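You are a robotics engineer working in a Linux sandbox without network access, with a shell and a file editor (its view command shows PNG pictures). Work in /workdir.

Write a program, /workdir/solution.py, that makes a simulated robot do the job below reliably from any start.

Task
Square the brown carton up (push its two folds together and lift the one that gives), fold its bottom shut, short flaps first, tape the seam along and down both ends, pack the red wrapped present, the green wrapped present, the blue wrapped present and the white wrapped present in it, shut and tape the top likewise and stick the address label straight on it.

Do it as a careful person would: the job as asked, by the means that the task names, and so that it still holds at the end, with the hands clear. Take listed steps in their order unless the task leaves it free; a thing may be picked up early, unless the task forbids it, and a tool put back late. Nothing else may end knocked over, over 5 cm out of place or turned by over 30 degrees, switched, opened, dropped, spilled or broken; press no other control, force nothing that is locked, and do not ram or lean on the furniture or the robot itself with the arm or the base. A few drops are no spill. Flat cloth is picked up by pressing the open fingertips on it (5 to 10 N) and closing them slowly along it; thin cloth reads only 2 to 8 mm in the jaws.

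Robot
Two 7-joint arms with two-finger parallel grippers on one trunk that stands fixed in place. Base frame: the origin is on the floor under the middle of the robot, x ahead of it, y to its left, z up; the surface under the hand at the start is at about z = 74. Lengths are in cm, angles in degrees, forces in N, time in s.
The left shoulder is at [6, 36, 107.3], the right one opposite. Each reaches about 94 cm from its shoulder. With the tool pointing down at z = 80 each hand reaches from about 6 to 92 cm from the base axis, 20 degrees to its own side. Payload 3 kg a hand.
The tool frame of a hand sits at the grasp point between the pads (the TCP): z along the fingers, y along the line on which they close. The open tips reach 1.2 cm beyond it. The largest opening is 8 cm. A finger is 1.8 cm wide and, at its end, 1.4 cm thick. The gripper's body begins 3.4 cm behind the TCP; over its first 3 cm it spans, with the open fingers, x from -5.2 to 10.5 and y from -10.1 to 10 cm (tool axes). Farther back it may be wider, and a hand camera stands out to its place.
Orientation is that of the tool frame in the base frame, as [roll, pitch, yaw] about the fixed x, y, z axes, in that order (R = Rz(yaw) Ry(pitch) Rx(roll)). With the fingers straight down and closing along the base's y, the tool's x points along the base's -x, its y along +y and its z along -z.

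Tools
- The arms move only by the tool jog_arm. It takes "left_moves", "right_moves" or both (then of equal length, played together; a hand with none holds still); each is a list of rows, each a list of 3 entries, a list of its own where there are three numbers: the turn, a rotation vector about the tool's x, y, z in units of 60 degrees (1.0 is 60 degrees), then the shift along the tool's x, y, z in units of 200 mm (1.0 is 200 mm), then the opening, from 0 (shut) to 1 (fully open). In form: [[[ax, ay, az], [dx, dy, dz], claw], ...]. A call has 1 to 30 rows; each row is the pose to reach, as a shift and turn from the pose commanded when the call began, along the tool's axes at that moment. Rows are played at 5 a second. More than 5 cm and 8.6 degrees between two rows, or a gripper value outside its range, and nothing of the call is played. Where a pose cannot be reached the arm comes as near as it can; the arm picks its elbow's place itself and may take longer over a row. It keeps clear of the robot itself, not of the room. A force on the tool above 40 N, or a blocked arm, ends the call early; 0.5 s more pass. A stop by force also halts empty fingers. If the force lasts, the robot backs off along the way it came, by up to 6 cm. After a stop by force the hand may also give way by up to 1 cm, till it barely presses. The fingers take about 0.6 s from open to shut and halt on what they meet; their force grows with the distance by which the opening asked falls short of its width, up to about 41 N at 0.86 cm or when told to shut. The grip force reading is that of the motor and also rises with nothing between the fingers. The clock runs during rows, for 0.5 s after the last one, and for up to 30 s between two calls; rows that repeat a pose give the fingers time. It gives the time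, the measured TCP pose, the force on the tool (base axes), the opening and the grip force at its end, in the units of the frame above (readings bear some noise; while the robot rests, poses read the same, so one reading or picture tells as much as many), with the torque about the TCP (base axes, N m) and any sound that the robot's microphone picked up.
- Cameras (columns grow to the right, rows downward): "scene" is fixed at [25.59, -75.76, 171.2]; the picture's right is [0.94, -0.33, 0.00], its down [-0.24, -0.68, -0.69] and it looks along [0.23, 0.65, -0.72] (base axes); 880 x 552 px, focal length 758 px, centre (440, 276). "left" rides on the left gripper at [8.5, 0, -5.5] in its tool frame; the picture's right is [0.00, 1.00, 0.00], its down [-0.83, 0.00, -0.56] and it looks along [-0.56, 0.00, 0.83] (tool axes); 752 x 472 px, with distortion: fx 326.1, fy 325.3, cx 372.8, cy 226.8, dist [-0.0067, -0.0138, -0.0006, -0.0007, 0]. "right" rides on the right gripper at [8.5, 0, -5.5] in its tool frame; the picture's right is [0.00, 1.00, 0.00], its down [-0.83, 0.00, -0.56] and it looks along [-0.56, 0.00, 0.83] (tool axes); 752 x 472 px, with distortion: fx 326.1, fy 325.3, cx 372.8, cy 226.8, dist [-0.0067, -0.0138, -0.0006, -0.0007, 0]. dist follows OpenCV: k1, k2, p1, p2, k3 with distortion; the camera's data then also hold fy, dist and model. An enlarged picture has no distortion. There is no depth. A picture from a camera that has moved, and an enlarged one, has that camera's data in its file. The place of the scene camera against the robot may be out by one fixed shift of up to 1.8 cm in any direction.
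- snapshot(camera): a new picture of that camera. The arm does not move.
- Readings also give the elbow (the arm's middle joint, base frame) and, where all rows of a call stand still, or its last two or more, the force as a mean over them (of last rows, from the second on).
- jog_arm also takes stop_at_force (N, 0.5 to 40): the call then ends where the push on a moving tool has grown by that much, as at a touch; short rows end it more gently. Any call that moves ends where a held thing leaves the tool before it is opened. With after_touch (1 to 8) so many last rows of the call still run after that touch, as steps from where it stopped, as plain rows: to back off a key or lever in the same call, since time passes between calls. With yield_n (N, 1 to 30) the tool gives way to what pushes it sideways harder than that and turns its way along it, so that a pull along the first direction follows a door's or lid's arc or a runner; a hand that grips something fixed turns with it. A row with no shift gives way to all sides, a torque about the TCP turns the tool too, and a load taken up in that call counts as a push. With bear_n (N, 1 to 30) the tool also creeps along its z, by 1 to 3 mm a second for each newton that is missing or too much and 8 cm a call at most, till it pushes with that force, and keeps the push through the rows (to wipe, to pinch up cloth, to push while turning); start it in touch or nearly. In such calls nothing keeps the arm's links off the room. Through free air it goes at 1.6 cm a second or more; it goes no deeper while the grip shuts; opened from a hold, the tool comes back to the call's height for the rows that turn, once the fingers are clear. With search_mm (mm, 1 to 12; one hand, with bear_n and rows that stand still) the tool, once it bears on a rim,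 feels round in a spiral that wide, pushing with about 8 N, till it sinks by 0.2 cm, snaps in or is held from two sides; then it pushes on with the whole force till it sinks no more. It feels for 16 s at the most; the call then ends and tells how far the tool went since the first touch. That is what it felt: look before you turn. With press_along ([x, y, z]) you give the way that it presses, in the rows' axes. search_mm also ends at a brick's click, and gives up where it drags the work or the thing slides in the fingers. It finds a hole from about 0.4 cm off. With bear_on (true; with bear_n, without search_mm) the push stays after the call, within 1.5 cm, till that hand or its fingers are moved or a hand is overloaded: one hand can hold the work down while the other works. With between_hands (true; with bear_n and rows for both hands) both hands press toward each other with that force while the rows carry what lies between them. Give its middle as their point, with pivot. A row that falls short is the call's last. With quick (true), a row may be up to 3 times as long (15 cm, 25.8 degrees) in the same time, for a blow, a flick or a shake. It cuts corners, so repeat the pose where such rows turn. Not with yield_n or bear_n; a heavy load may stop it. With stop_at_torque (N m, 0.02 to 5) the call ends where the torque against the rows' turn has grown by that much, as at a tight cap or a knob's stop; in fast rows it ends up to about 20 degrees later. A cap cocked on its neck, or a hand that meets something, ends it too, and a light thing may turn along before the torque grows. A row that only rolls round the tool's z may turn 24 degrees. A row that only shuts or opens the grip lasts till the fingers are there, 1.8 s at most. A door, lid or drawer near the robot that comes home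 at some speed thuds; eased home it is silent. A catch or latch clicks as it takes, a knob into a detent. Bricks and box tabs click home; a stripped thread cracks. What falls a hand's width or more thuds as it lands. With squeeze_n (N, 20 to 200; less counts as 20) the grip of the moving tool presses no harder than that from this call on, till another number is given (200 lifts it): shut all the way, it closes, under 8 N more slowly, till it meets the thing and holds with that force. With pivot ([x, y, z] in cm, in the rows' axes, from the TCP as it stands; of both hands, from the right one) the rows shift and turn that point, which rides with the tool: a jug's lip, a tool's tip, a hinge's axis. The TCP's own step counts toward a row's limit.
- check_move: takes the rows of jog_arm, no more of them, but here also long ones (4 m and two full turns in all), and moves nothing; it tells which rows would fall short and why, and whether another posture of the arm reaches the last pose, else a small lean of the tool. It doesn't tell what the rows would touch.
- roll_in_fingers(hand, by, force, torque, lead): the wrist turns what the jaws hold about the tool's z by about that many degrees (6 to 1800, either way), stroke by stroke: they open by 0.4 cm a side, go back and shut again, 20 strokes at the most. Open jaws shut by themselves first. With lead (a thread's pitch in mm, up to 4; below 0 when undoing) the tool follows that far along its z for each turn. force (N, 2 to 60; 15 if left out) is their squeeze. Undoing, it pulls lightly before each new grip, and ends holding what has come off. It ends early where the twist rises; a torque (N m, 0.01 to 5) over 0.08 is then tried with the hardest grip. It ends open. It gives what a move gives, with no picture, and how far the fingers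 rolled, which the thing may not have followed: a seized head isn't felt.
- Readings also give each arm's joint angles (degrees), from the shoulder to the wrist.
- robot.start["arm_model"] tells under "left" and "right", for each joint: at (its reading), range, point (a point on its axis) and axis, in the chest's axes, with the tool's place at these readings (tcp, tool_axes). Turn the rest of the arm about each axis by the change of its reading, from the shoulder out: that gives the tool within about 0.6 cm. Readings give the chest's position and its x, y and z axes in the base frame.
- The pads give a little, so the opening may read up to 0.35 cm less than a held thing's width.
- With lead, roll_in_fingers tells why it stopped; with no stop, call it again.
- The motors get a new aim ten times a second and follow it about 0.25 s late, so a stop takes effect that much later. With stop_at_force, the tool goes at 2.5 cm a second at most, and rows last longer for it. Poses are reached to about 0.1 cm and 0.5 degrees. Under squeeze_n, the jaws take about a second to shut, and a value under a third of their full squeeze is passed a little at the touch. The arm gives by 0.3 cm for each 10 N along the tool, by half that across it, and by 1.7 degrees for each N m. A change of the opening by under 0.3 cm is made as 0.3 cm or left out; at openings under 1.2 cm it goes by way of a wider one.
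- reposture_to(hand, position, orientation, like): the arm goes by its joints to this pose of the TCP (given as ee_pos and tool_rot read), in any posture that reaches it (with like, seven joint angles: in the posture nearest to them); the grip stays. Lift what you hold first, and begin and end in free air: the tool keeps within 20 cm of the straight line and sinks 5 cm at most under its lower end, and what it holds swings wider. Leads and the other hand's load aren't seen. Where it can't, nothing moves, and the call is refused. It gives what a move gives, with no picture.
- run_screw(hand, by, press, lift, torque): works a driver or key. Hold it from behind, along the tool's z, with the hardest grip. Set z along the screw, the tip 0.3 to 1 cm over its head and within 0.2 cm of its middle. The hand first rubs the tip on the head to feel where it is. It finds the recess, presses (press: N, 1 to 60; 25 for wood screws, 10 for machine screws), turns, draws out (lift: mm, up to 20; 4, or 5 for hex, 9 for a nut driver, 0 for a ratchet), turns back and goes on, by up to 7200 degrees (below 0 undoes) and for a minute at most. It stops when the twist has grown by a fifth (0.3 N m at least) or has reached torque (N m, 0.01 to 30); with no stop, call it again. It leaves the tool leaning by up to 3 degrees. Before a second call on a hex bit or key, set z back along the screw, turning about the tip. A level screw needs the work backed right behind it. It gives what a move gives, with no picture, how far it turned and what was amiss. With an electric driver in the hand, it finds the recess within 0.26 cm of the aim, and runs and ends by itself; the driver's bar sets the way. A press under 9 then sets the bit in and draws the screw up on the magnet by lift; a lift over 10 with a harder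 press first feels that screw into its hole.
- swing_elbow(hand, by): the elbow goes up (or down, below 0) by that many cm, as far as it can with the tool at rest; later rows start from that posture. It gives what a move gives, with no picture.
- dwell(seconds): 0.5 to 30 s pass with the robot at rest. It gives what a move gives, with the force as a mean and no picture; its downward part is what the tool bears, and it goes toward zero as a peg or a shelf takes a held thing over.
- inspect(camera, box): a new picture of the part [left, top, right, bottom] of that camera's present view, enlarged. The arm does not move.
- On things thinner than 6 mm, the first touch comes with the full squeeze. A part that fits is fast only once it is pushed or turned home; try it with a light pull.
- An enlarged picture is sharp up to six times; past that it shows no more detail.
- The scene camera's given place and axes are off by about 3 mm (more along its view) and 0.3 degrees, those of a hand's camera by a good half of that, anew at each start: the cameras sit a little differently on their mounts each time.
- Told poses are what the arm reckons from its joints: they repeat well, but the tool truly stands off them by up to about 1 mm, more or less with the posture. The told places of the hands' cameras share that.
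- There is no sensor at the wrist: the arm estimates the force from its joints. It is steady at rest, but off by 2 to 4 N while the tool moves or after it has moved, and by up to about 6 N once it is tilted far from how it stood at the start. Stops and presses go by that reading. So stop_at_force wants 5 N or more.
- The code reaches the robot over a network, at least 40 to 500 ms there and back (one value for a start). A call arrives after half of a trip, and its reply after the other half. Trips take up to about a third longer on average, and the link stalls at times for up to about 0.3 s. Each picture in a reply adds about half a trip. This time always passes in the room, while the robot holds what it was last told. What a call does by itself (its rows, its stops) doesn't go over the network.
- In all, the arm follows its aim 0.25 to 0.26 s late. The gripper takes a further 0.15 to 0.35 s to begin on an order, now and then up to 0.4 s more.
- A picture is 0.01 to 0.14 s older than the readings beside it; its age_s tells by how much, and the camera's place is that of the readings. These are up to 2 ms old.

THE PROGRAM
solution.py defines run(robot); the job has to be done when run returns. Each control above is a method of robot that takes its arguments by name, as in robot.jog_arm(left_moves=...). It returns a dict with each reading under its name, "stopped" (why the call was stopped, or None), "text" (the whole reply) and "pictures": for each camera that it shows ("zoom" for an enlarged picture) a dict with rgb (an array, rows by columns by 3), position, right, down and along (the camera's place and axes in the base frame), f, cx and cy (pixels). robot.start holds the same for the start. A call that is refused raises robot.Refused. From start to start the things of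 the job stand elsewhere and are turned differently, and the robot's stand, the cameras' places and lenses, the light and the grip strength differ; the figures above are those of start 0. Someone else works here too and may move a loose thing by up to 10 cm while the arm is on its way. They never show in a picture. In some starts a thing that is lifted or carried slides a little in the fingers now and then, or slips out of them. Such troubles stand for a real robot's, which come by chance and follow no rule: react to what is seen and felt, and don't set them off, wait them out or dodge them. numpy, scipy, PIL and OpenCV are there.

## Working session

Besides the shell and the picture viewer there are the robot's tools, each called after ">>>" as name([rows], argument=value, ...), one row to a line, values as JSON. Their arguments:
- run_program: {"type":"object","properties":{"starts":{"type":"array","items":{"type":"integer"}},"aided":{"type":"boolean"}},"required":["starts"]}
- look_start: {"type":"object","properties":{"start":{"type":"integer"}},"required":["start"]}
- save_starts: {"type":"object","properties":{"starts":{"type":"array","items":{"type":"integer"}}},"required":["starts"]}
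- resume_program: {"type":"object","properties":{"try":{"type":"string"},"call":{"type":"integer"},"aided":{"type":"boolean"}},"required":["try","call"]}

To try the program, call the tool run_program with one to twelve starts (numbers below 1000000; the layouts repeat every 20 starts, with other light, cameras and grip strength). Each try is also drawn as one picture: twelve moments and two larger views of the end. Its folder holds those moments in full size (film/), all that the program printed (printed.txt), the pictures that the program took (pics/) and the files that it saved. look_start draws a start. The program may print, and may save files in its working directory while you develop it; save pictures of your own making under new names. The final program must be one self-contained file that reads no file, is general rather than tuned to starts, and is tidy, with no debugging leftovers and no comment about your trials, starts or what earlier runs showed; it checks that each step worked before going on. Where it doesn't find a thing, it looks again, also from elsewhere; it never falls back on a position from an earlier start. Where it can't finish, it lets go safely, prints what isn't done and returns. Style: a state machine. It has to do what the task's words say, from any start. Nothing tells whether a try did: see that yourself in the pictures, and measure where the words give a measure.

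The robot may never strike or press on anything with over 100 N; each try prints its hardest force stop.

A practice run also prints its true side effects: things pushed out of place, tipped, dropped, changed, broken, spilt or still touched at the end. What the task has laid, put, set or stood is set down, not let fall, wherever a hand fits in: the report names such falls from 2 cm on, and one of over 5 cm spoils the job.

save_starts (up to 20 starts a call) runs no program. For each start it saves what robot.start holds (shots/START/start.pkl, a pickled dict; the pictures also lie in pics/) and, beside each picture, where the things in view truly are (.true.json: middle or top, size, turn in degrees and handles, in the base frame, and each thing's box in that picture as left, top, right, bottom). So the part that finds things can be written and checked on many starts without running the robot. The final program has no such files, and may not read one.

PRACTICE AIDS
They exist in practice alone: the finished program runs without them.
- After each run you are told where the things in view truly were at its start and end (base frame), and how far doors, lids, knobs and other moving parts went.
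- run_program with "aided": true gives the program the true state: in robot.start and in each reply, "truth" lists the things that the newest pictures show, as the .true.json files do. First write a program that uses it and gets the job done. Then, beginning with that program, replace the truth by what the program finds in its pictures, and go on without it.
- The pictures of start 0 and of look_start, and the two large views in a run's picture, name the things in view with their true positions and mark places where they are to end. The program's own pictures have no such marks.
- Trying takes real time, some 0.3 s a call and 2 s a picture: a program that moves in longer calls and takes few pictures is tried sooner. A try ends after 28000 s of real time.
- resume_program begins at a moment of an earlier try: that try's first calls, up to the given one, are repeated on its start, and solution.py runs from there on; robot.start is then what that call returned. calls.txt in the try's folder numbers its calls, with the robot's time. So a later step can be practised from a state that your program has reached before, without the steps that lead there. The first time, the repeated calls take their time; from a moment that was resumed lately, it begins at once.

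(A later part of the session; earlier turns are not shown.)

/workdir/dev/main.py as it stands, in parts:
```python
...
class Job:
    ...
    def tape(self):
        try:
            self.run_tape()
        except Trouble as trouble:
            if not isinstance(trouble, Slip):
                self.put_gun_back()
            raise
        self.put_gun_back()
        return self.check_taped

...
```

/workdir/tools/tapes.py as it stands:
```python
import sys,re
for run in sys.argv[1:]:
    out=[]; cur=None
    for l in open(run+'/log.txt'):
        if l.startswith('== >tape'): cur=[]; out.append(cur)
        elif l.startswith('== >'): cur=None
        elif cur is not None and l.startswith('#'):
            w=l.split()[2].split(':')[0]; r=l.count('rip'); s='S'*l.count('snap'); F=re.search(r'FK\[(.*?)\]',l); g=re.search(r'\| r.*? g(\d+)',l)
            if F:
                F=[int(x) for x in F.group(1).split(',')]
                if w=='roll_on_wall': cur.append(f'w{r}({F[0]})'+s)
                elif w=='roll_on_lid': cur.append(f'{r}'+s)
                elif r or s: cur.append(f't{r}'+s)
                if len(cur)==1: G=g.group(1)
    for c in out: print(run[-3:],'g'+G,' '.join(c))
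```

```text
truly, at the start (base frame, cm): brown carton middle [63.3, -9.0, 74.2], turned -108.0 degrees; wrapped present middle [48.6, 24.2, 76.5], turned -6.0 degrees; brown carton inside top [59.0, -7.6, 81.8], turned -108.0 degrees; wrapped present middle [58.5, 22.7, 76.7], turned -13.0 degrees; wrapped present middle [47.3, 15.9, 76.2], turned -11.0 degrees; wrapped present middle [57.2, 14.4, 76.4], turned -4.0 degrees; address label middle [77.8, 20.1, 81.5], turned -79.0 degrees; brown carton back wall middle [58.6, -23.2, 75.1], turned to 178.0 degrees (shut 90.0, open 0.0); brown carton back bottom flap middle [50.1, -20.5, 75.1], turned to 0.0 degrees (shut 90.0, open 0.0); brown carton left wall middle [64.4, -5.7, 74.8], turned to 2.0 degrees (shut 90.0, open 0.0); brown carton front bottom flap middle [54.8, -6.2, 74.2], turned to 0.0 degrees (shut 90.0, open 0.0); brown carton right wall middle [57.4, -26.6, 74.4], turned to 2.0 degrees (shut 90.0, open 0.0); brown carton left bottom flap middle [56.3, -3.0, 74.8], turned to 0.0 degrees (shut 90.0, open 0.0); brown carton back top flap middle [67.0, -26.0, 75.1], turned to 0.0 degrees (shut 90.0, open 0.0); brown carton right bottom flap middle [49.4, -23.9, 74.4], turned to -0.0 degrees (shut 90.0, open 0.0); brown carton front top flap middle [71.7, -11.8, 74.2], turned to 0.0 degrees (shut 90.0, open 0.0)
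truly, at the end (base frame, cm): brown carton middle [52.8, -15.3, 79.2], turned 9.0 degrees; address label middle [53.4, -19.0, 84.5], turned -81.0 degrees; brown carton front top flap middle [53.4, -19.1, 84.3], turned to 90.3 degrees (shut 90.0, open 0.0); brown carton left top flap middle [47.0, -23.8, 83.9], turned to 90.0 degrees (shut 90.0, open 0.0); brown carton back top flap middle [55.2, -26.6, 84.3], turned to 90.1 degrees (shut 90.0, open 0.0); brown carton right top flap middle [61.6, -21.8, 83.9], turned to 90.0 degrees (shut 90.0, open 0.0); brown carton left wall middle [43.2, -24.6, 79.2], turned to 87.4 degrees (shut 90.0, open 0.0); present board middle [52.9, 19.3, 74.4], turned -9.0 degrees
truly, parts that move: brown carton back wall turns from 90 (shut) to 0 (open) degrees: 178 at the start, 45 to 178 on the way, 92.6 at the end; brown carton back bottom flap turns from 90 (shut) to 0 (open) degrees: 0 at the start, -13.7 to 90.3 on the way, 90 at the end; brown carton left wall turns from 90 (shut) to 0 (open) degrees: 2 at the start, 2 to 135 on the way, 87.4 at the end; brown carton front bottom flap turns from 90 (shut) to 0 (open) degrees: 0 at the start, -5 to 90.3 on the way, 90 at the end; brown carton right wall turns from 90 (shut) to 0 (open) degrees: 2 at the start, 2 to 135 on the way, 87.4 at the end; brown carton left bottom flap turns from 90 (shut) to 0 (open) degrees: 0 at the start, 0 to 118.4 on the way, 89.7 at the end; brown carton back top flap turns from 90 (shut) to 0 (open) degrees: 0 at the start, -125.7 to 90.3 on the way, 90.1 at the end; brown carton right bottom flap turns from 90 (shut) to 0 (open) degrees: -0 at the start, -0 to 121.9 on the way, 89.7 at the end
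All done.

start 150: the program ran to its end; ended at 835 s after 353 calls; force stops 0; side effects: none; picture: runs/064_start150/film.png
truly, at the start (base frame, cm): brown carton middle [61.5, -6.0, 74.2], turned -90.0 degrees; wrapped present middle [60.7, 24.4, 76.5], turned -83.0 degrees; brown carton inside top [57.0, -6.0, 81.8], turned -90.0 degrees; wrapped present middle [61.4, 14.4, 76.7], turned -90.0 degrees; wrapped present middle [52.4, 23.8, 76.2], turned -88.0 degrees; wrapped present middle [53.0, 13.9, 76.4], turned -81.0 degrees; address label middle [75.4, 19.5, 81.5], turned -90.0 degrees; present board middle [56.9, 19.1, 74.4], turned -86.0 degrees; brown carton back wall middle [61.5, -21.0, 75.1], turned to 178.0 degrees (shut 90.0, open 0.0); brown carton back top flap middle [70.4, -21.0, 75.1], turned to 0.0 degrees (shut 90.0, open 0.0); brown carton right wall middle [61.5, -24.5, 74.4], turned to 2.0 degrees (shut 90.0, open 0.0); brown carton right top flap middle [70.0, -24.5, 74.4], turned to -0.0 degrees (shut 90.0, open 0.0); brown carton front top flap middle [70.4, -6.0, 74.2], turned to 0.0 degrees (shut 90.0, open 0.0); brown carton left wall middle [61.5, -2.5, 74.8], turned to 2.0 degrees (shut 90.0, open 0.0); brown carton back bottom flap middle [52.6, -21.0, 75.1], turned to 0.0 degrees (shut 90.0, open 0.0); brown carton left top flap middle [70.0, -2.5, 74.8], turned to 0.0 degrees (shut 90.0, open 0.0)
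truly, at the end (base frame, cm): brown carton middle [59.4, -0.6, 79.2], turned 0.0 degrees; address label middle [59.0, -4.4, 84.5], turned -90.0 degrees; brown carton left top flap middle [52.4, -8.1, 83.9], turned to 89.9 degrees (shut 90.0, open 0.0); brown carton front top flap middle [59.4, -4.4, 84.3], turned to 90.2 degrees (shut 90.0, open 0.0); brown carton back top flap middle [60.1, -12.1, 84.3], turned to 90.2 degrees (shut 90.0, open 0.0); brown carton left wall middle [48.6, -8.3, 79.2], turned to 87.4 degrees (shut 90.0, open 0.0); brown carton right top flap middle [67.1, -8.4, 83.9], turned to 89.9 degrees (shut 90.0, open 0.0); brown carton back wall middle [60.1, -15.9, 79.2], turned to 92.6 degrees (shut 90.0, open 0.0); present board middle [56.9, 19.1, 74.4], turned -86.0 degrees
truly, parts that move: brown carton back wall turns from 90 (shut) to 0 (open) degrees: 178 at the start, 45 to 178 on the way, 92.6 at the end; brown carton back top flap turns from 90 (shut) to 0 (open) degrees: 0 at the start, -123.2 to 90.3 on the way, 90.2 at the end; brown carton right wall turns from 90 (shut) to 0 (open) degrees: 2 at the start, 2 to 135 on the way, 87.4 at the end; brown carton right top flap turns from 90 (shut) to 0 (open) degrees: -0 at the start, -0 to 121 on the way, 89.9 at the end; brown carton front top flap turns from 90 (shut) to 0 (open) degrees: 0 at the start, -125.8 to 90.2 on the way, 90.2 at the end; brown carton left wall turns from 90 (shut) to 0 (open) degrees: 2 at the start, 2 to 135 on the way, 87.4 at the end; brown carton back bottom flap turns from 90 (shut) to 0 (open) degrees: 0 at the start, -11.9 to 90.3 on the way, 90 at the end; brown carton left top flap turns from 90 (shut) to 0 (open) degrees: 0 at the start,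 0 to 118.4 on the way, 89.9 at the end
fold_long_flaps: the left long flap did not follow
All done.

start 151: the program ran to its end; ended at 795 s after 346 calls; force stops 0; side effects: none; picture: runs/064_start151/film.png
truly, at the start (base frame, cm): brown carton middle [57.1, -8.1, 74.2], turned -91.0 degrees; wrapped present middle [46.5, 19.7, 76.5], turned 93.0 degrees; brown carton inside top [52.7, -8.0, 81.8], turned -91.0 degrees; wrapped present middle [46.6, 29.7, 76.7], turned 86.0 degrees; wrapped present middle [54.9, 19.6, 76.2], turned 88.0 degrees; wrapped present middle [55.0, 29.6, 76.4], turned 95.0 degrees; address label middle [66.6, 20.1, 81.5], turned -94.0 degrees; present board middle [50.8, 24.7, 74.4], turned 90.0 degrees; label feeder middle [69.2, 20.0, 77.7], turned -94.0 degrees; brown carton back top flap middle [65.8, -23.2, 75.1], turned to 0.0 degrees (shut 90.0, open 0.0); brown carton back wall middle [56.9, -23.1, 75.1], turned to 178.0 degrees (shut 90.0, open 0.0); carton leaflet middle [85.1, -11.2, 87.3], turned -83.0 degrees; brown carton right top flap middle [65.3, -26.7, 74.4], turned to -0.0 degrees (shut 90.0, open 0.0); brown carton front top flap middle [66.0, -8.3, 74.2], turned to 0.0 degrees (shut 90.0, open 0.0); brown carton right wall middle [56.8, -26.6, 74.4], turned to 2.0 degrees (shut 90.0, open 0.0); brown carton left top flap middle [65.7, -4.7, 74.8], turned to 0.0 degrees (shut 90.0, open 0.0)
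truly, at the end (base frame, cm): brown carton middle [43.1, -8.9, 79.2], turned 28.0 degrees; address label middle [45.3, -12.4, 84.5], turned -62.0 degrees; brown carton front top flap middle [44.9, -12.2, 84.3], turned to 90.3 degrees (shut 90.0, open 0.0); brown carton right top flap middle [53.6, -12.2, 83.9], turned to 90.0 degrees (shut 90.0, open 0.0); brown carton left top flap middle [40.4, -18.8, 83.9], turned to 90.0 degrees (shut 90.0, open 0.0); brown carton back top flap middle [49.1, -18.7, 84.3], turned to 90.1 degrees (shut 90.0, open 0.0); brown carton right wall middle [56.9, -10.2, 79.2], turned to 87.4 degrees (shut 90.0, open 0.0); brown carton left wall middle [37.1, -20.7, 79.2], turned to 87.4 degrees (shut 90.0, open 0.0); brown carton back wall middle [50.9, -22.1, 79.2], turned to 92.6 degrees (shut 90.0, open 0.0); present board middle [50.8, 24.7, 74.4], turned 90.0 degrees
truly, parts that move: brown carton back top flap turns from 90 (shut) to 0 (open) degrees: 0 at the start, -124.5 to 90.3 on the way, 90.1 at the end; brown carton back wall turns from 90 (shut) to 0 (open) degrees: 178 at the start, 45 to 178 on the way, 92.6 at the end; brown carton right top flap turns from 90 (shut) to 0 (open) degrees: -0 at the start, -0 to 118 on the way, 90 at the end; brown carton front top flap turns from 90 (shut) to 0 (open) degrees: 0 at the start, -126.5 to 90.3 on the way, 90.3 at the end; brown carton right wall turns from 90 (shut) to 0 (open) degrees: 2 at the start, 2 to 135 on the way, 87.4 at the end; brown carton left top flap turns from 90 (shut) to 0 (open) degrees: 0 at the start, -1 to 119.2 on the way, 90 at the end; brown carton back bottom flap turns from 90 (shut) to 0 (open) degrees: 0 at the start, -15 to 90.3 on the way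, 90 at the end; brown carton right bottom flap turns from 90 (shut) to 0 (open) degrees: -0 at the start, -0 to 117.7 on the way, 89.7 at the end
All done.
```

```bash
cd /workdir; python3 tools/tapes.py runs/064*; for s in 141 144 148; do echo "--$s"; grep -E -B3 -A1 'TROUBLE' runs/064_start$s/brief.txt | cut -c1-170 | head -24; done
```

```text
140 g42 w2(8) w0(5) t1 0 1 1 1 1 2 2 t1 w2(-8) w0(3) t0S
140 g42 w3(8)S w0(5) t1 0 1 1 1 1 2 1 t1 w3(-7)S w0(2) t0S
141 g33 w2(1) w0(-2) t1 0 1 1 1 1 2 1 t1S w0(-8) w0(-3) w0(-11) w0(-3)
141 g33 w2(3) w0(-3) t1 0 1 1 1 1 1 1 t1 w2(-10) w0(-1) t0S
142 g45 w2(9) w0(2) t1 0 1 1 1 1 1 1 t1 w3(-9) w0(0) t0S
142 g45 w3(7)S w0(1) t1 0 1 1 1 1 2 1 t1 w2(-10) w1(1)S t0S
143 g21 w2(5) w0(1) t1 0 1 2 1 1 2 2 w3(-4) w0(-1) t0S
143 g21 w3(5)S w0(2) t1 0 1 1 1 1 3 1 t1 w3(-5)S w0(0) t0S
144 g36 w2(7) w0(2) t1 0 1 1 1 1 2 1 t1 w0(-6) w0(1) w0(-7) w0(2) t0S
144 g36 w2(8) w0(2) t1 0 1 1 1 1 2 1 t1 w2(-6) w0(0) t0S
145 g27 w2(6) w0(3) t1 0 1 1 1 1 1 1 t1 w2(-6) w0(1) t0S
145 g27 w3(7)S w0(3) t1 0 1 1 1 1 2 1 t1 w2(7) w0(1) t0S
146 g31 w2(4) w0(0) t1 0 1 1 1 1 2 1 t1 w1(-8) w0(-2) w2(-10) w0(-2) t0S
146 g31 
146 g31 w3(4)S w0(0) t1 0 1 1 1 1 2 2 t1 w3(-10)S w0(-1) t0S
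147 g32 w2(5) w0(2) t1 0 1 1 1 1 2 1 t1 w2(-7) w0(1) t0S
147 g32 w3(6)S w0(4) t1 0 1 1 1 1 2 2 t1 w3(-6)S w0(-1) t0S
148 g44 w2(7) w0(0) t1 0 1 1 1 1 1 1 t1 w1(-11) w0(-1) w0(-14) w0(0) t0S
149 g28 w2(7) w0(3) t1 0 1 1 1 1 1 1 t1 w2(-5) w0(1) t0S
149 g28 w3(9)S w0(4) t1 0 1 1 1 1 2 2 t1 w3(-6)S w0(3) t0S
150 g26 w2(1) w0(-3) t1 0 1 1 1 1 1 2 w3(-10) w0(-3) t0S
150 g26 t1 w2(3)S w0(0) t1 0 1 1 1 1 2 1 t1 w2(-10) w0(-2) t0S
151 g38 w2(3) w0(-1) 0 1 1 1 1 2 1 t1 w3(-10) w0(-1) t0S
151 g38 w3(5)S w1(1) t1 0 1 1 1 1 2 1 t1 w3(-10)S w0(-2) t1 t0S
--141
 #84 carton [47.2,-15.8,21.8] z91 sh2 L[89,90] S[90,90] m0.89 | err [-0.3,-0.0,0.0] -0.2 th88 [90,90,90,90]
>take_gun #84 t181 
#91 ['take_gun:1476'] stopped in row 7 (right hand): the held thing left the tool; the commanded pose is now the measured one
TROUBLE #91 take_gun stopped in row 7 (right hand): the held thing left the tool
>look_again #95 t206 
--
 #112 carton [46.7,-16.0,21.7] z91 sh2 L[89,90] S[90,90] m0.88 | err [-0.2,-0.0,0.0] -0.3 th88 [90,90,90,90]
>take_gun #112 t236 
>tape #119 t251 
TROUBLE #147 tape the tape did not stick to the wall
>look_again #149 t331 
--
 #196 carton [47.3,-15.8,24.9] z91 sh3 L[90,91] S[90,90] m0.91 | err [0.0,-0.1,0.0] 0.9 th88 [90,90,90,90]
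>turn_over #196 t436 
#202 ['turn_over:1672'] left hand out of reach, approached as far as the arm can:row 25 (row 25: joint 5 at its end (1 is at the shoulder); short by 0.1 cm and 6.0 degree
TROUBLE #203 turn_over left hand out of reach, approached as far as the arm can
>look_again #207 t467 
 #212 carton [46.2,-15.6,45.9] z84 sh4 L[-11,-6] S[0,-12] m0.47 | err [-1.8,0.3,-6.1] 89.9 th87 [0,1,-1,1]
#213 gap 1.4 
 #216 carton [46.7,-15.2,46.2] z84 sh1 L[-4,-12] S[8,10] m0.60 | err [-1.2,0.2,-6.1] -89.8 th87 [0,1,-1,1]
TROUBLE #216 look_again the carton is not seen as expected
>look_again #216 t482 
--
 #219 carton [46.3,-15.5,45.9] z84 sh4 L[-12,-5] S[1,-13] m0.48 | err [-1.7,0.3,-6.1] 89.9 th87 [0,1,-1,1]
--144
 #83 carton [51.4,-18.5,22.5] z91 sh2 L[89,90] S[90,90] m0.93 | err [-0.1,0.1,0.0] -0.5 th88 [89,89,90,90]
>take_gun #83 t188 
>tape #90 t204 
TROUBLE #118 tape the tape did not stick to the wall
>look_again #120 t287 
--
>turn_over #166 t396 
#172 ['turn_over:1672'] left hand out of reach, approached as far as the arm can:row 23 (row 23: joint 5 at its end (1 is at the shoulder); short by 0.0 cm and 4.0 degree
#173 ['turn_over:1670'] left hand out of reach, approached as far as the arm can:row 1 (row 1: joint 5 at its end (1 is at the shoulder); short by 0.2 cm and 5.0 degrees)
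TROUBLE #173 turn_over left hand out of reach, approached as far as the arm can
#175 ['let_go:1870'] left hand out of reach, approached as far as the arm can:row 2 (row 2: joint 5 at its end (1 is at the shoulder); short by 0.5 cm and 0.0 degrees)
>look_again #177 t426 
#178 ['views_across:1235', 'measure:1243'] left hand out of reach, approached as far as the arm can:row 1 (row 1: joint 5 at its end (1 is at the shoulder); short by 1.9 
TROUBLE #178 look_again left hand out of reach, approached as far as the arm can
>look_again #180 t431 
--
 #253 carton [53.2,-15.3,34.5] z84 sh-2 L[-66,-72] S[3,-2] m0.80 | err [0.2,-0.0,0.0] 0.5 th88 [-65,-64,0,1]
>pack #253 t572 
#265 ['pack:1769'] stopped in row 10 (left hand): the held thing left the tool; the commanded pose is now the measured one heard:thud
TROUBLE #265 pack stopped in row 10 (left hand): the held thing left the tool
>look_again #265 t593 
 #268 carton [53.2,-15.3,34.6] z84 sh-2 L[-66,-74] S[3,-2] m0.81 | err [0.1,-0.0,0.0] 0.6 th88 [-65,-64,0,1]
>pack #268 t595 
 #284 carton [53.6,-17.2,29.3] z84 sh-1 L[-68,-66] S[2,-2] m0.88 | err [0.2,0.1,0.0] 0.3 th88 [-77,-63,0,1]
--148
 #137 carton [50.9,-15.8,27.1] z91 sh5 L[90,89] S[89,90] m0.84 | err [0.1,0.0,0.0] 1.1 th88 [90,90,90,90]
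>turn_over #137 t296 
#143 ['turn_over:1672'] left hand out of reach, approached as far as the arm can:row 24 (row 24: joint 5 at its end (1 is at the shoulder); short by 0.0 cm and 4.0 degree
TROUBLE #144 turn_over left hand out of reach, approached as far as the arm can
>look_again #148 t326 
--
>open_long_flaps #156 t338 
#157 gap 1.4 
#157 ['open_long_flaps:1684'] stopped in row 12 (left hand): the force on the tool passed its limit at 47 N (the readings are from after the stop); the commande
TROUBLE #157 open_long_flaps stopped in row 12 (left hand): the force on the tool passed its limit at 47 N (the readings are from after the stop)
>look_again #157 t342 
 #160 carton [49.8,-15.0,31.0] z84 sh0 L[-21,-8] S[2,-4] m0.41 | err [-0.5,0.9,-6.1] -89.0 th87 [0,1,0,1]
#161 gap 1.4 
 #163 carton [50.1,-15.6,30.0] z84 sh-1 L[-9,-7] S[7,-11] m0.53 | err [-0.5,0.2,-6.1] 90.0 th87 [0,1,0,1]
TROUBLE #163 look_again the carton is not seen as expected
>look_again #163 t348 
--
 #166 carton [49.7,-15.0,30.7] z84 sh0 L[-21,-8] S[2,-3] m0.42 | err [-0.5,1.0,-6.1] -89.3 th87 [0,1,0,1]
#167 gap 1.4 
 #169 carton [50.1,-15.6,30.0] z84 sh-1 L[-10,-6] S[7,-11] m0.53 | err [-0.5,0.2,-6.1] 90.0 th87 [0,1,0,1]
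TROUBLE #169 look_again the carton is not seen as expected
>look_again #169 t352 
--
 #172 carton [49.7,-15.0,31.3] z84 sh0 L[-21,-14] S[3,-4] m0.43 | err [-0.5,0.9,-6.1] -88.7 th87 [0,1,0,1]
```

```bash
cd /workdir; for s in 141 144 148; do echo "--$s"; sed -n '/>turn_over/,/TROUBLE/p' runs/064_start$s/log.txt | grep -v '^==' | cut -c1-300 | sed 's/squeeze:[0-9]* //; s/ o[0-9.]* g[0-9]*//g; s/hand out of reach, approached as far as the arm can/OOR/' | head -8; done; grep -h END runs/064*/brief.txt
```

```text
--141
#197 t441  turn_over:1665 | l[41.8,-3.8,99.5] F[2,-2,2] q[74,-3,-30,147,149,42,-163] | r[53.1,-27.9,99.5] F[-2,-1,4] q[107,-46,-111,120,24,80,-123]
#198 t442  turn_over:1667 | l[42.9,-6.1,90.5] F[1,-2,2] q[73,16,-28,143,155,57,-163] | r[52.0,-25.6,90.5] F[-2,-1,4] q[114,-52,-119,122,20,72,-128]
#199 t445  turn_over:1668 | l[42.9,-6.2,85.5] F[1,-2,2] q[72,25,-26,142,158,64,-164] | r[52.0,-25.6,85.5] F[-2,0,4] q[118,-58,-124,120,17,69,-130]
#200 t447  turn_over:1669 | l[43.6,-7.6,85.5] F[-8,12,7] q[72,26,-26,139,158,62,-163] | r[51.5,-24.3,85.5] F[4,-17,3] q[118,-58,-123,121,18,66,-130]
#201 t448  turn_over:1671 | l[43.6,-7.6,92.6] F[-6,12,1] q[73,14,-27,140,154,52,-162] | r[51.5,-24.2,92.8] F[6,-16,1] q[112,-50,-115,124,22,70,-127]
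#202 t454  turn_over:1672 | l[43.6,-7.7,92.7] F[-3,15,5] q[-25,37,66,140,164,48,-62] | r[51.2,-24.4,92.7] F[2,-19,1] q[130,-32,-137,126,47,79,6] left OOR:row 25 (row 25: joint 5 at its end (1 is at the shoulder); short by 0.1 cm and 6
#203 t456  turn_over:1670 | l[43.2,-7.4,92.6] F[-1,-1,1] q[-13,26,54,142,156,56,-93] | r[51.5,-24.8,92.7] F[-2,-4,3] q[123,-39,-130,124,42,79,-38] stopped in row 8 (left hand): the force on the tool changed by as much as was asked; the commanded pose now lies on the row's line
--144
#167 t401  turn_over:1665 | l[45.9,-6.6,99.6] F[1,0,1] q[47,4,-4,138,150,40,-161] | r[57.9,-30.3,99.5] F[1,0,2] q[10,32,-27,101,59,116,-148]
#168 t402  turn_over:1667 | l[47.0,-8.9,90.6] F[2,0,1] q[52,19,-9,133,155,51,-166] | r[56.8,-28.1,90.6] F[2,0,1] q[12,40,-26,104,61,110,-155]
#169 t405  turn_over:1668 | l[47.0,-8.9,85.6] F[1,-1,1] q[52,27,-8,132,157,56,-168] | r[56.8,-28.1,85.6] F[2,0,2] q[10,46,-24,101,62,107,-158]
#170 t407  turn_over:1669 | l[47.7,-10.4,85.6] F[-10,12,5] q[52,28,-8,129,156,55,-167] | r[56.2,-26.8,85.7] F[13,-12,0] q[11,44,-23,104,63,105,-158]
#171 t409  turn_over:1671 | l[47.7,-10.3,92.6] F[-9,13,0] q[53,18,-8,131,154,47,-164] | r[56.2,-26.8,92.8] F[12,-12,0] q[13,35,-26,107,61,108,-153]
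#172 t414  turn_over:1672 | l[47.8,-10.4,92.6] F[-5,17,1] q[-25,52,67,130,164,45,-84] | r[55.8,-27.0,92.6] F[8,-16,-1] q[21,39,-37,110,73,116,-18] left OOR:row 23 (row 23: joint 5 at its end (1 is at the shoulder); short by 0.0 cm and
#173 t415  turn_over:1670 | l[47.8,-10.3,92.6] F[-6,22,2] q[-22,47,65,131,163,46,-76] | r[55.8,-26.9,92.7] F[9,-20,-1] q[22,39,-38,111,72,115,-13] left OOR:row 1 (row 1: joint 5 at its end (1 is at the shoulder); short by 0.2 cm and 5
--148
#138 t300  turn_over:1665 | l[44.8,-4.0,99.6] F[0,1,0] q[38,0,3,143,149,42,-162] | r[57.0,-27.8,99.5] F[-2,4,1] q[20,33,-37,104,63,117,-150]
#139 t301  turn_over:1667 | l[45.9,-6.2,90.4] F[2,2,0] q[42,16,0,138,154,52,-169] | r[55.9,-25.5,90.5] F[-1,4,2] q[21,40,-34,106,66,111,-157]
#140 t304  turn_over:1668 | l[45.9,-6.3,85.5] F[1,0,1] q[42,24,0,137,155,57,-172] | r[55.9,-25.6,85.5] F[-1,5,3] q[20,47,-32,104,68,110,-160]
#141 t306  turn_over:1669 | l[46.7,-7.8,85.5] F[-9,15,4] q[42,26,0,134,155,56,-171] | r[55.3,-24.2,85.6] F[7,-11,-1] q[21,45,-32,106,68,108,-160]
#142 t308  turn_over:1671 | l[46.7,-7.8,92.6] F[-7,14,-3] q[43,15,0,135,153,48,-167] | r[55.3,-24.2,92.9] F[7,-8,-2] q[23,36,-34,110,66,110,-155]
#143 t313  turn_over:1672 | l[46.9,-7.7,92.6] F[-4,18,2] q[-26,42,65,136,163,47,-70] | r[55.0,-24.3,92.6] F[3,-14,-3] q[31,40,-45,113,76,116,-13] left OOR:row 24 (row 24: joint 5 at its end (1 is at the shoulder); short by 0.0 cm and 
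#144 t315  turn_over:1670 | l[46.5,-7.5,92.6] F[0,3,-2] q[-14,30,54,137,154,53,-101] | r[55.2,-24.6,92.9] F[-2,2,-1] q[25,42,-40,109,74,121,-63] stopped in row 8 (right hand): the force on the tool changed by as much as was asked; the commanded pose now lies on the row's lin
END #364 t837 real1990 elbow46/59 margin(5, 'lJ5#342') done10
END #236 t503 real1206 elbow38/54 margin(0, 'lJ5#202') done3
END #358 t733 real1764 elbow50/59 margin(0, 'lJ5#345') done9
END #383 t835 real1930 elbow41/58 margin(12, 'rJ4#342') done10
END #362 t844 real1900 elbow42/54 margin(0, 'lJ5#172') done6
END #352 t719 real1769 elbow37/54 margin(2, 'lJ6#272') done10
END #429 t1041 real2335 elbow38/54 margin(3, 'lJ6#299') done10
END #355 t739 real1812 elbow43/55 margin(8, 'rJ4#119') done10
END #181 t362 real893 elbow40/54 margin(1, 'lJ5#143') done3
END #349 t813 real1911 elbow36/54 margin(11, 'rJ4#309') done10
END #353 t835 real1978 elbow45/53 margin(11, 'rJ4#109') done10
END #346 t795 real1912 elbow38/55 margin(3, 'lJ7#278') done10
```

```bash
cd /workdir; show(){ echo "--$1"; sed -n '/>tape/,/>check_taped\|TROUBLE/p' runs/064_start$1/log.txt | grep -v '^==' | grep roller | cut -c1-330 | sed 's/ q\[[^]]*\]//g; s/ r\[[^]]*\] F\[[^]]*\]//; s/stopped in row.*as far\|stopped in row.*lin//; s/run_tape//; s/tape:160[0-9]//' | cut -d' ' -f3- | sed -n "$2"; }; show 141 '7p;14,18p'; show 144 '7p;14,19p;32p;39,41p'; show 148 '7p;14,19p'; show 146 '7p;14,19p';  show 147 '7p;14,17p'; show 142 '7p;14,17p'; for r in runs/064*; do echo -n "${r: -3} "; grep -E 'turn_over:166[5]|turn_over:1672' $r/log.txt | grep -v '^==' | grep -o ' l\[[^|]*' | sed 's/F\[[^]]*\] o[0-9.]* g[0-9]*//' | tr '\n' ' '; echo; done
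```

```text
--141
 roll_onto_lid:1587 :1621 roller[10.03,0.1,1.6]FK[-4,0,0]M[-0.28,0.39,-0.23] | o2.2 g33  heard:rip
 roll_on_lid:1594 :1627 roller[-8.9,0.09,1.42]FK[-2,0,8]M[-0.23,-0.04,-0.19] | o2.2 g33 heard:rip
 :1630  roller[-13.88,-0.03,-2.45]FK[11,-3,8]M[-0.27,2.06,-0.06] | o3.37 g33 heard:rip, snap
 roll_on_wall:1572 :1631 roller[-11.7,0.15,-3.97]FK[-8,1,0]M[-0.37,1.15,-0.07] | o2.41 g34
 roll_on_wall:1574 :1631 roller[-12.69,0.0,-5.76]FK[-3,0,-1]M[-0.23,0.6,-0.26] | o2.41 g33
 roll_on_wall:1572 :1631 roller[-11.28,0.14,-2.82]FK[-11,0,1]M[-0.37,1.23,0.08] | o2.56 g33
--144
 roll_onto_lid:1587 :1621 roller[10.01,-0.08,1.53]FK[0,0,-1]M[-0.52,0.18,0.27] | o2.2 g36  heard:rip
 roll_on_lid:1594 :1627 roller[-8.94,0.04,1.41]FK[2,-2,5]M[-0.19,-0.45,0.35] | o2.2 g36 heard:rip
 :1630  roller[-13.61,0.0,-1.73]FK[3,0,-2]M[-0.49,0.25,0.54] | o2.23 g36 heard:rip
 roll_on_wall:1572 :1631 roller[-11.97,0.14,-4.14]FK[-6,0,-1]M[-0.6,0.85,0.52] | o2.34 g36
 roll_on_wall:1574 :1631 roller[-12.67,-0.15,-5.67]FK[1,0,-4]M[-0.29,0.32,0.45] | o2.3 g36
 roll_on_wall:1572 :1631 roller[-11.44,0.15,-3.02]FK[-7,-1,-1]M[-0.52,1.22,0.61] | o2.41 g36
 roll_on_wall:1574 :1631 roller[-12.66,-0.14,-5.61]FK[2,0,-2]M[-0.43,0.38,0.27] | o2.27 g36
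 roll_on_lid:1594 :1623 roller[8.0,0.13,1.4]FK[4,0,6]M[-0.6,0.28,0.75] | o2.2 g36 heard:rip
 roll_on_wall:1572 :1631 roller[-11.71,0.2,-4.22]FK[-6,0,-1]M[-0.41,1.03,0.49] | o2.34 g36 heard:rip, rip
 roll_on_wall:1574 :1631 roller[-12.38,0.11,-5.72]FK[0,0,-4]M[-0.19,0.47,0.17] | o2.23 g36
 :1634  roller[-12.25,0.06,-5.71]FK[-1,0,-3]M[-0.31,0.46,0.0] | o2.23 g36
--148
 roll_onto_lid:1587 :1621 roller[9.85,0.15,1.24]FK[0,5,-3]M[0.18,0.41,0.12] | o2.2 g44  heard:rip
 roll_on_lid:1594 :1627 roller[-8.84,-0.05,1.19]FK[3,5,1]M[0.48,-0.05,0.29] | o2.2 g44 heard:rip
 :1630  roller[-13.28,-0.19,-2.11]FK[8,2,-3]M[0.24,1.0,0.24] | o2.56 g44 heard:rip
 roll_on_wall:1572 :1631 roller[-11.84,-0.02,-4.35]FK[-11,4,-3]M[-0.04,1.33,-0.08] | o2.23 g44 heard:rip
 roll_on_wall:1574 :1631 roller[-12.35,-0.19,-5.82]FK[-1,6,-4]M[0.1,0.52,-0.03] | o2.23 g44
 roll_on_wall:1572 :1631 roller[-11.39,0.11,-3.26]FK[-14,3,-2]M[-0.09,1.42,0.1] | o2.25 g44
 roll_on_wall:1574 :1631 roller[-12.38,-0.04,-5.91]FK[0,5,-4]M[0.24,0.45,0.04] | o2.23 g44
--146
 roll_onto_lid:1587 :1621 roller[10.15,-0.15,1.09]FK[-2,-1,-4]M[-0.07,0.18,-0.2] | o2.21 g31  heard:rip
 roll_on_lid:1594 :1627 roller[-8.76,0.04,1.04]FK[-1,-2,3]M[0.09,-0.31,-0.07] | o2.21 g32 heard:rip
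 :1630  roller[-13.22,0.04,-2.14]FK[5,-3,-3]M[-0.04,1.02,-0.2] | o2.75 g31 heard:rip
 roll_on_wall:1572 :1631 roller[-11.31,0.11,-3.89]FK[-8,-1,-3]M[-0.01,1.02,-0.04] | o2.46 g31 heard:rip
 roll_on_wall:1574 :1631 roller[-12.22,0.09,-5.81]FK[-2,0,-4]M[-0.09,0.39,-0.19] | o2.46 g31
 roll_on_wall:1572 :1631 roller[-10.82,0.2,-2.64]FK[-10,0,-3]M[-0.18,1.08,-0.22] | o2.52 g31 heard:rip, rip
 roll_on_wall:1574 :1631 roller[-12.18,0.0,-5.76]FK[-2,-1,-4]M[-0.16,0.36,-0.19] | o2.5 g31
--147
 roll_onto_lid:1587 :1621 roller[10.03,0.07,1.59]FK[0,2,-1]M[-0.06,-0.05,0.02] | o2.21 g32  heard:rip
 roll_on_lid:1594 :1627 roller[-8.96,0.04,1.49]FK[2,1,2]M[-0.05,-0.63,0.27] | o2.21 g32 heard:rip
 :1630  roller[-13.75,0.0,-1.68]FK[-1,2,-5]M[-0.07,0.19,-0.13] | o2.21 g32 heard:rip
 roll_on_wall:1572 :1631 roller[-11.88,0.18,-3.74]FK[-7,3,-3]M[-0.2,0.87,0.03] | o2.3 g32 heard:rip, rip
 roll_on_wall:1574 :1631 roller[-12.71,0.0,-5.57]FK[1,4,-5]M[-0.11,0.08,0.08] | o2.3 g33
--142
 roll_onto_lid:1587 :1621 roller[9.94,0.07,1.42]FK[0,1,1]M[-0.08,-0.19,0.3] | o2.21 g45  heard:rip
 roll_on_lid:1594 :1627 roller[-8.73,-0.01,1.34]FK[4,1,4]M[0.47,-0.6,0.53] | o2.21 g45 heard:rip
 :1630  roller[-13.48,-0.12,-1.91]FK[1,0,-3]M[0.04,-0.0,0.42] | o2.21 g45 heard:rip
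 roll_on_wall:1572 :1631 roller[-11.96,0.22,-4.38]FK[-9,0,-1]M[-0.1,0.74,0.58] | o2.21 g46 heard:rip, rip, rip
 roll_on_wall:1574 :1631 roller[-12.44,-0.09,-5.77]FK[0,0,-3]M[-0.04,0.08,0.17] | o2.21 g45
140  l[54.3,8.8,99.5]  q[16,6,-2,138,102,63,-143]   l[55.2,4.9,92.7]  q[6,19,13,132,107,59,28]  
141  l[41.8,-3.8,99.5]  q[74,-3,-30,147,149,42,-163]   l[43.6,-7.7,92.7]  q[-25,37,66,140,164,48,-62]  
142  l[58.2,12.0,99.5]  q[22,13,-15,129,93,72,-140]   l[58.8,8.0,92.7]  q[17,23,-4,125,99,68,34]  
143  l[61.8,12.9,99.5]  q[-5,19,12,120,82,71,-137]   l[62.0,8.9,92.7]  q[-4,29,16,116,85,66,37]  
144  l[45.9,-6.6,99.6]  q[47,4,-4,138,150,40,-161]   l[47.8,-10.4,92.6]  q[-25,52,67,130,164,45,-84]  
145  l[46.1,3.6,99.6]  q[86,-8,-54,150,132,44,-159]   l[47.9,-0.0,92.6]  q[58,11,-24,144,141,56,21]  
146  l[44.7,-2.6,99.6]  q[45,-1,-5,145,142,44,-158]   l[46.5,-6.4,92.6]  q[28,14,13,137,147,47,13]  
147  l[56.9,7.1,99.5]  q[7,11,9,131,99,62,-142]   l[57.8,3.1,92.6]  q[-1,24,22,125,103,55,30]  
148  l[44.8,-4.0,99.6]  q[38,0,3,143,149,42,-162]   l[46.9,-7.7,92.6]  q[-26,42,65,136,163,47,-70]  
149  l[50.7,-3.9,99.5]  q[28,8,8,135,129,46,-151]   l[52.3,-7.7,92.6]  q[4,26,34,125,132,41,14]  
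150  l[49.3,-0.2,99.6]  q[37,3,-5,141,128,49,-151]   l[50.8,-4.1,92.6]  q[18,18,17,133,133,49,19]  
151  l[45.6,-0.9,99.5]  q[63,-2,-26,146,141,44,-158]   l[47.4,-4.7,92.6]  q[40,13,-1,138,146,50,16]  
```

```bash
cd /workdir; cat dev/kin.py; sed -n '/>take_label/,/TROUBLE/p' runs/064_start142/log.txt | grep -v '^==' | cut -c1-260 | head -9; for r in runs/064*; do n=$(grep -n "Pose(beside.p, down(-60), 3.5), beside" $r/main_used.py | cut -d: -f1); echo -n "${r: -3} "; grep -E "take_label:($n|$((n-8))) " $r/log.txt | grep -v '^==' | grep -o ' l\[[^|]*' | sed 's/F\[[^]]*\] o[0-9.]* g[0-9]*//' | cut -c1-70 | head -2| tr '\n' ' '; echo; done
```

```text
from lib import *
import pickle
M=pickle.load(open('/workdir/shots/0/start.pkl','rb'))['arm_model']
CH=vec(0,0,107.28)
def rod(a,t):
    K=np.array([[0,-a[2],a[1]],[a[2],0,-a[0]],[-a[1],a[0],0]]); return np.eye(3)+np.sin(t)*K+(1-np.cos(t))*K@K
def fk(h,q):
    m=M[h]; R=np.eye(3); p=np.zeros(3); A=[];P=[]
    for i in range(7):
        a=unit(m['axis'][i]); c=np.array(m['point'][i]); A.append(R@a); P.append(R@c+p+CH)
        Q=rod(a,np.radians(q[i]-m['at'][i])); p=p+R@(c-Q@c); R=R@Q
    return Pose(R@np.array(m['tcp'])+p+CH,R@np.array(m['tool_axes']).T),np.array(A),np.array(P)
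def ik(h,T,q,it=60,pull=0.0):
    q=np.array(q,float); lo,hi=np.array(M[h]['range']).T; mid=(lo+hi)/2; half=(hi-lo)/2
    for k in range(it):
        F,A,P=fk(h,q); e=np.r_[(T.p-F.p)/20,np.radians(rotvec(T.R@F.R.T))]
        if np.abs(e).max()<2e-4 and k>2: break
        J=np.vstack([np.cross(A,F.p-P).T/20,A.T])
        u=(q-mid)/half; w=1/(1+ 30*np.abs(u)**8); Jw=J*w
        Ji=Jw.T@np.linalg.inv(Jw@J.T+1e-4*np.eye(6))
        g=-0.05*np.sign(u)*np.abs(u)**7*(k<it-15)
        d=Ji@e+(np.eye(7)-Ji@J)@g; d*=min(1,0.25/max(np.abs(d).max(),1e-9))
        q=np.clip(q+np.degrees(d),lo,hi)
    F,_,P=fk(h,q); return q,F.gap(T),np.min(np.minimum(q-lo,hi-q)),P
def follow(h,poses,q=None,verbose=True):
    q=np.array(M[h]['at']) if q is None else q; cur=fk(h,q)[0]; worst=(0,0,999)
    for T in poses:
        d,a=cur.gap(T); n=int(max(1,d/5,a/10)); w=[0,0,999]
        for k in range(1,n+1):
            q,g,m,P=ik(h,cur.toward(T,k/n),q); w=[max(w[0],g[0]),max(w[1],g[1]),min(w[2],m)]
        cur=T; worst=(max(worst[0],w[0]),max(worst[1],w[1]),min(worst[2],w[2]))
        if verbose: print(h[0],T,np.round(q).astype(int).tolist(),'err %.1f %.1f margin %.0f'%tuple(w),'elbow',P[3].round().tolist(),'wrist',P[5].round().tolist())
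    return q,worst
#321 t657  stand_by:1252 take_label:1810 | r[52.3,-30.7,112.0] F[0,0,1] o8.01 g0 q[7,-16,0,129,0,67,-58]
#322 t660  take_label:1812 | l[69.6,30.4,98.4] F[-1,0,1] o7.98 g0 q[1,20,4,104,-2,56,-77]
#323 snapshot left take_label:1813
#324 snapshot right carton_stayed:1256 take_label:1819
#325 t666  take_label:1821 | l[65.6,27.4,91.2] F[-1,3,2] o3.47 g0 q[-50,35,53,118,-162,6,36] stopped in row 18 (left hand): the arm was blocked (forearm on something outside); the commanded pose is now the measured one
#331 t678  stand_by:1252 take_label:1810 | r[52.4,-30.6,112.0] F[-1,0,0] o8.01 g0 q[7,-16,0,129,0,67,-58]
#332 t681  take_label:1812 | l[69.5,30.3,98.5] F[0,2,-1] o7.98 g0 q[-9,21,16,104,-7,56,-73]
#333 snapshot left take_label:1813
#334 snapshot right carton_stayed:1256 take_label:1819
140  l[63.4,24.5,89.6]  q[24,19,-14,124,-154,12,76] 
141 
142  l[65.6,27.4,91.2]  q[-50,35,53,118,-162,6,36] stopped in row 18 (left  l[65.7,27.5,91.2]  q[-50,35,53,118,-161,6,35] stopped in row 18 (left 
143  l[76.6,24.8,89.6]  q[23,36,-20,100,-111,6,42] 
144 
145  l[64.2,23.8,89.5]  q[24,19,-13,126,-120,20,53] 
146  l[58.6,23.7,89.7]  q[22,12,-8,136,-126,23,57] 
147  l[68.6,19.7,89.6]  q[16,26,-5,113,-135,11,55] 
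148 
149  l[71.0,18.8,89.7]  q[28,29,-16,111,-109,14,41] 
150  l[68.2,19.4,89.6]  q[6,25,7,115,-133,15,50] 
151  l[59.8,20.7,89.6]  q[4,15,10,131,-148,18,64] 
```

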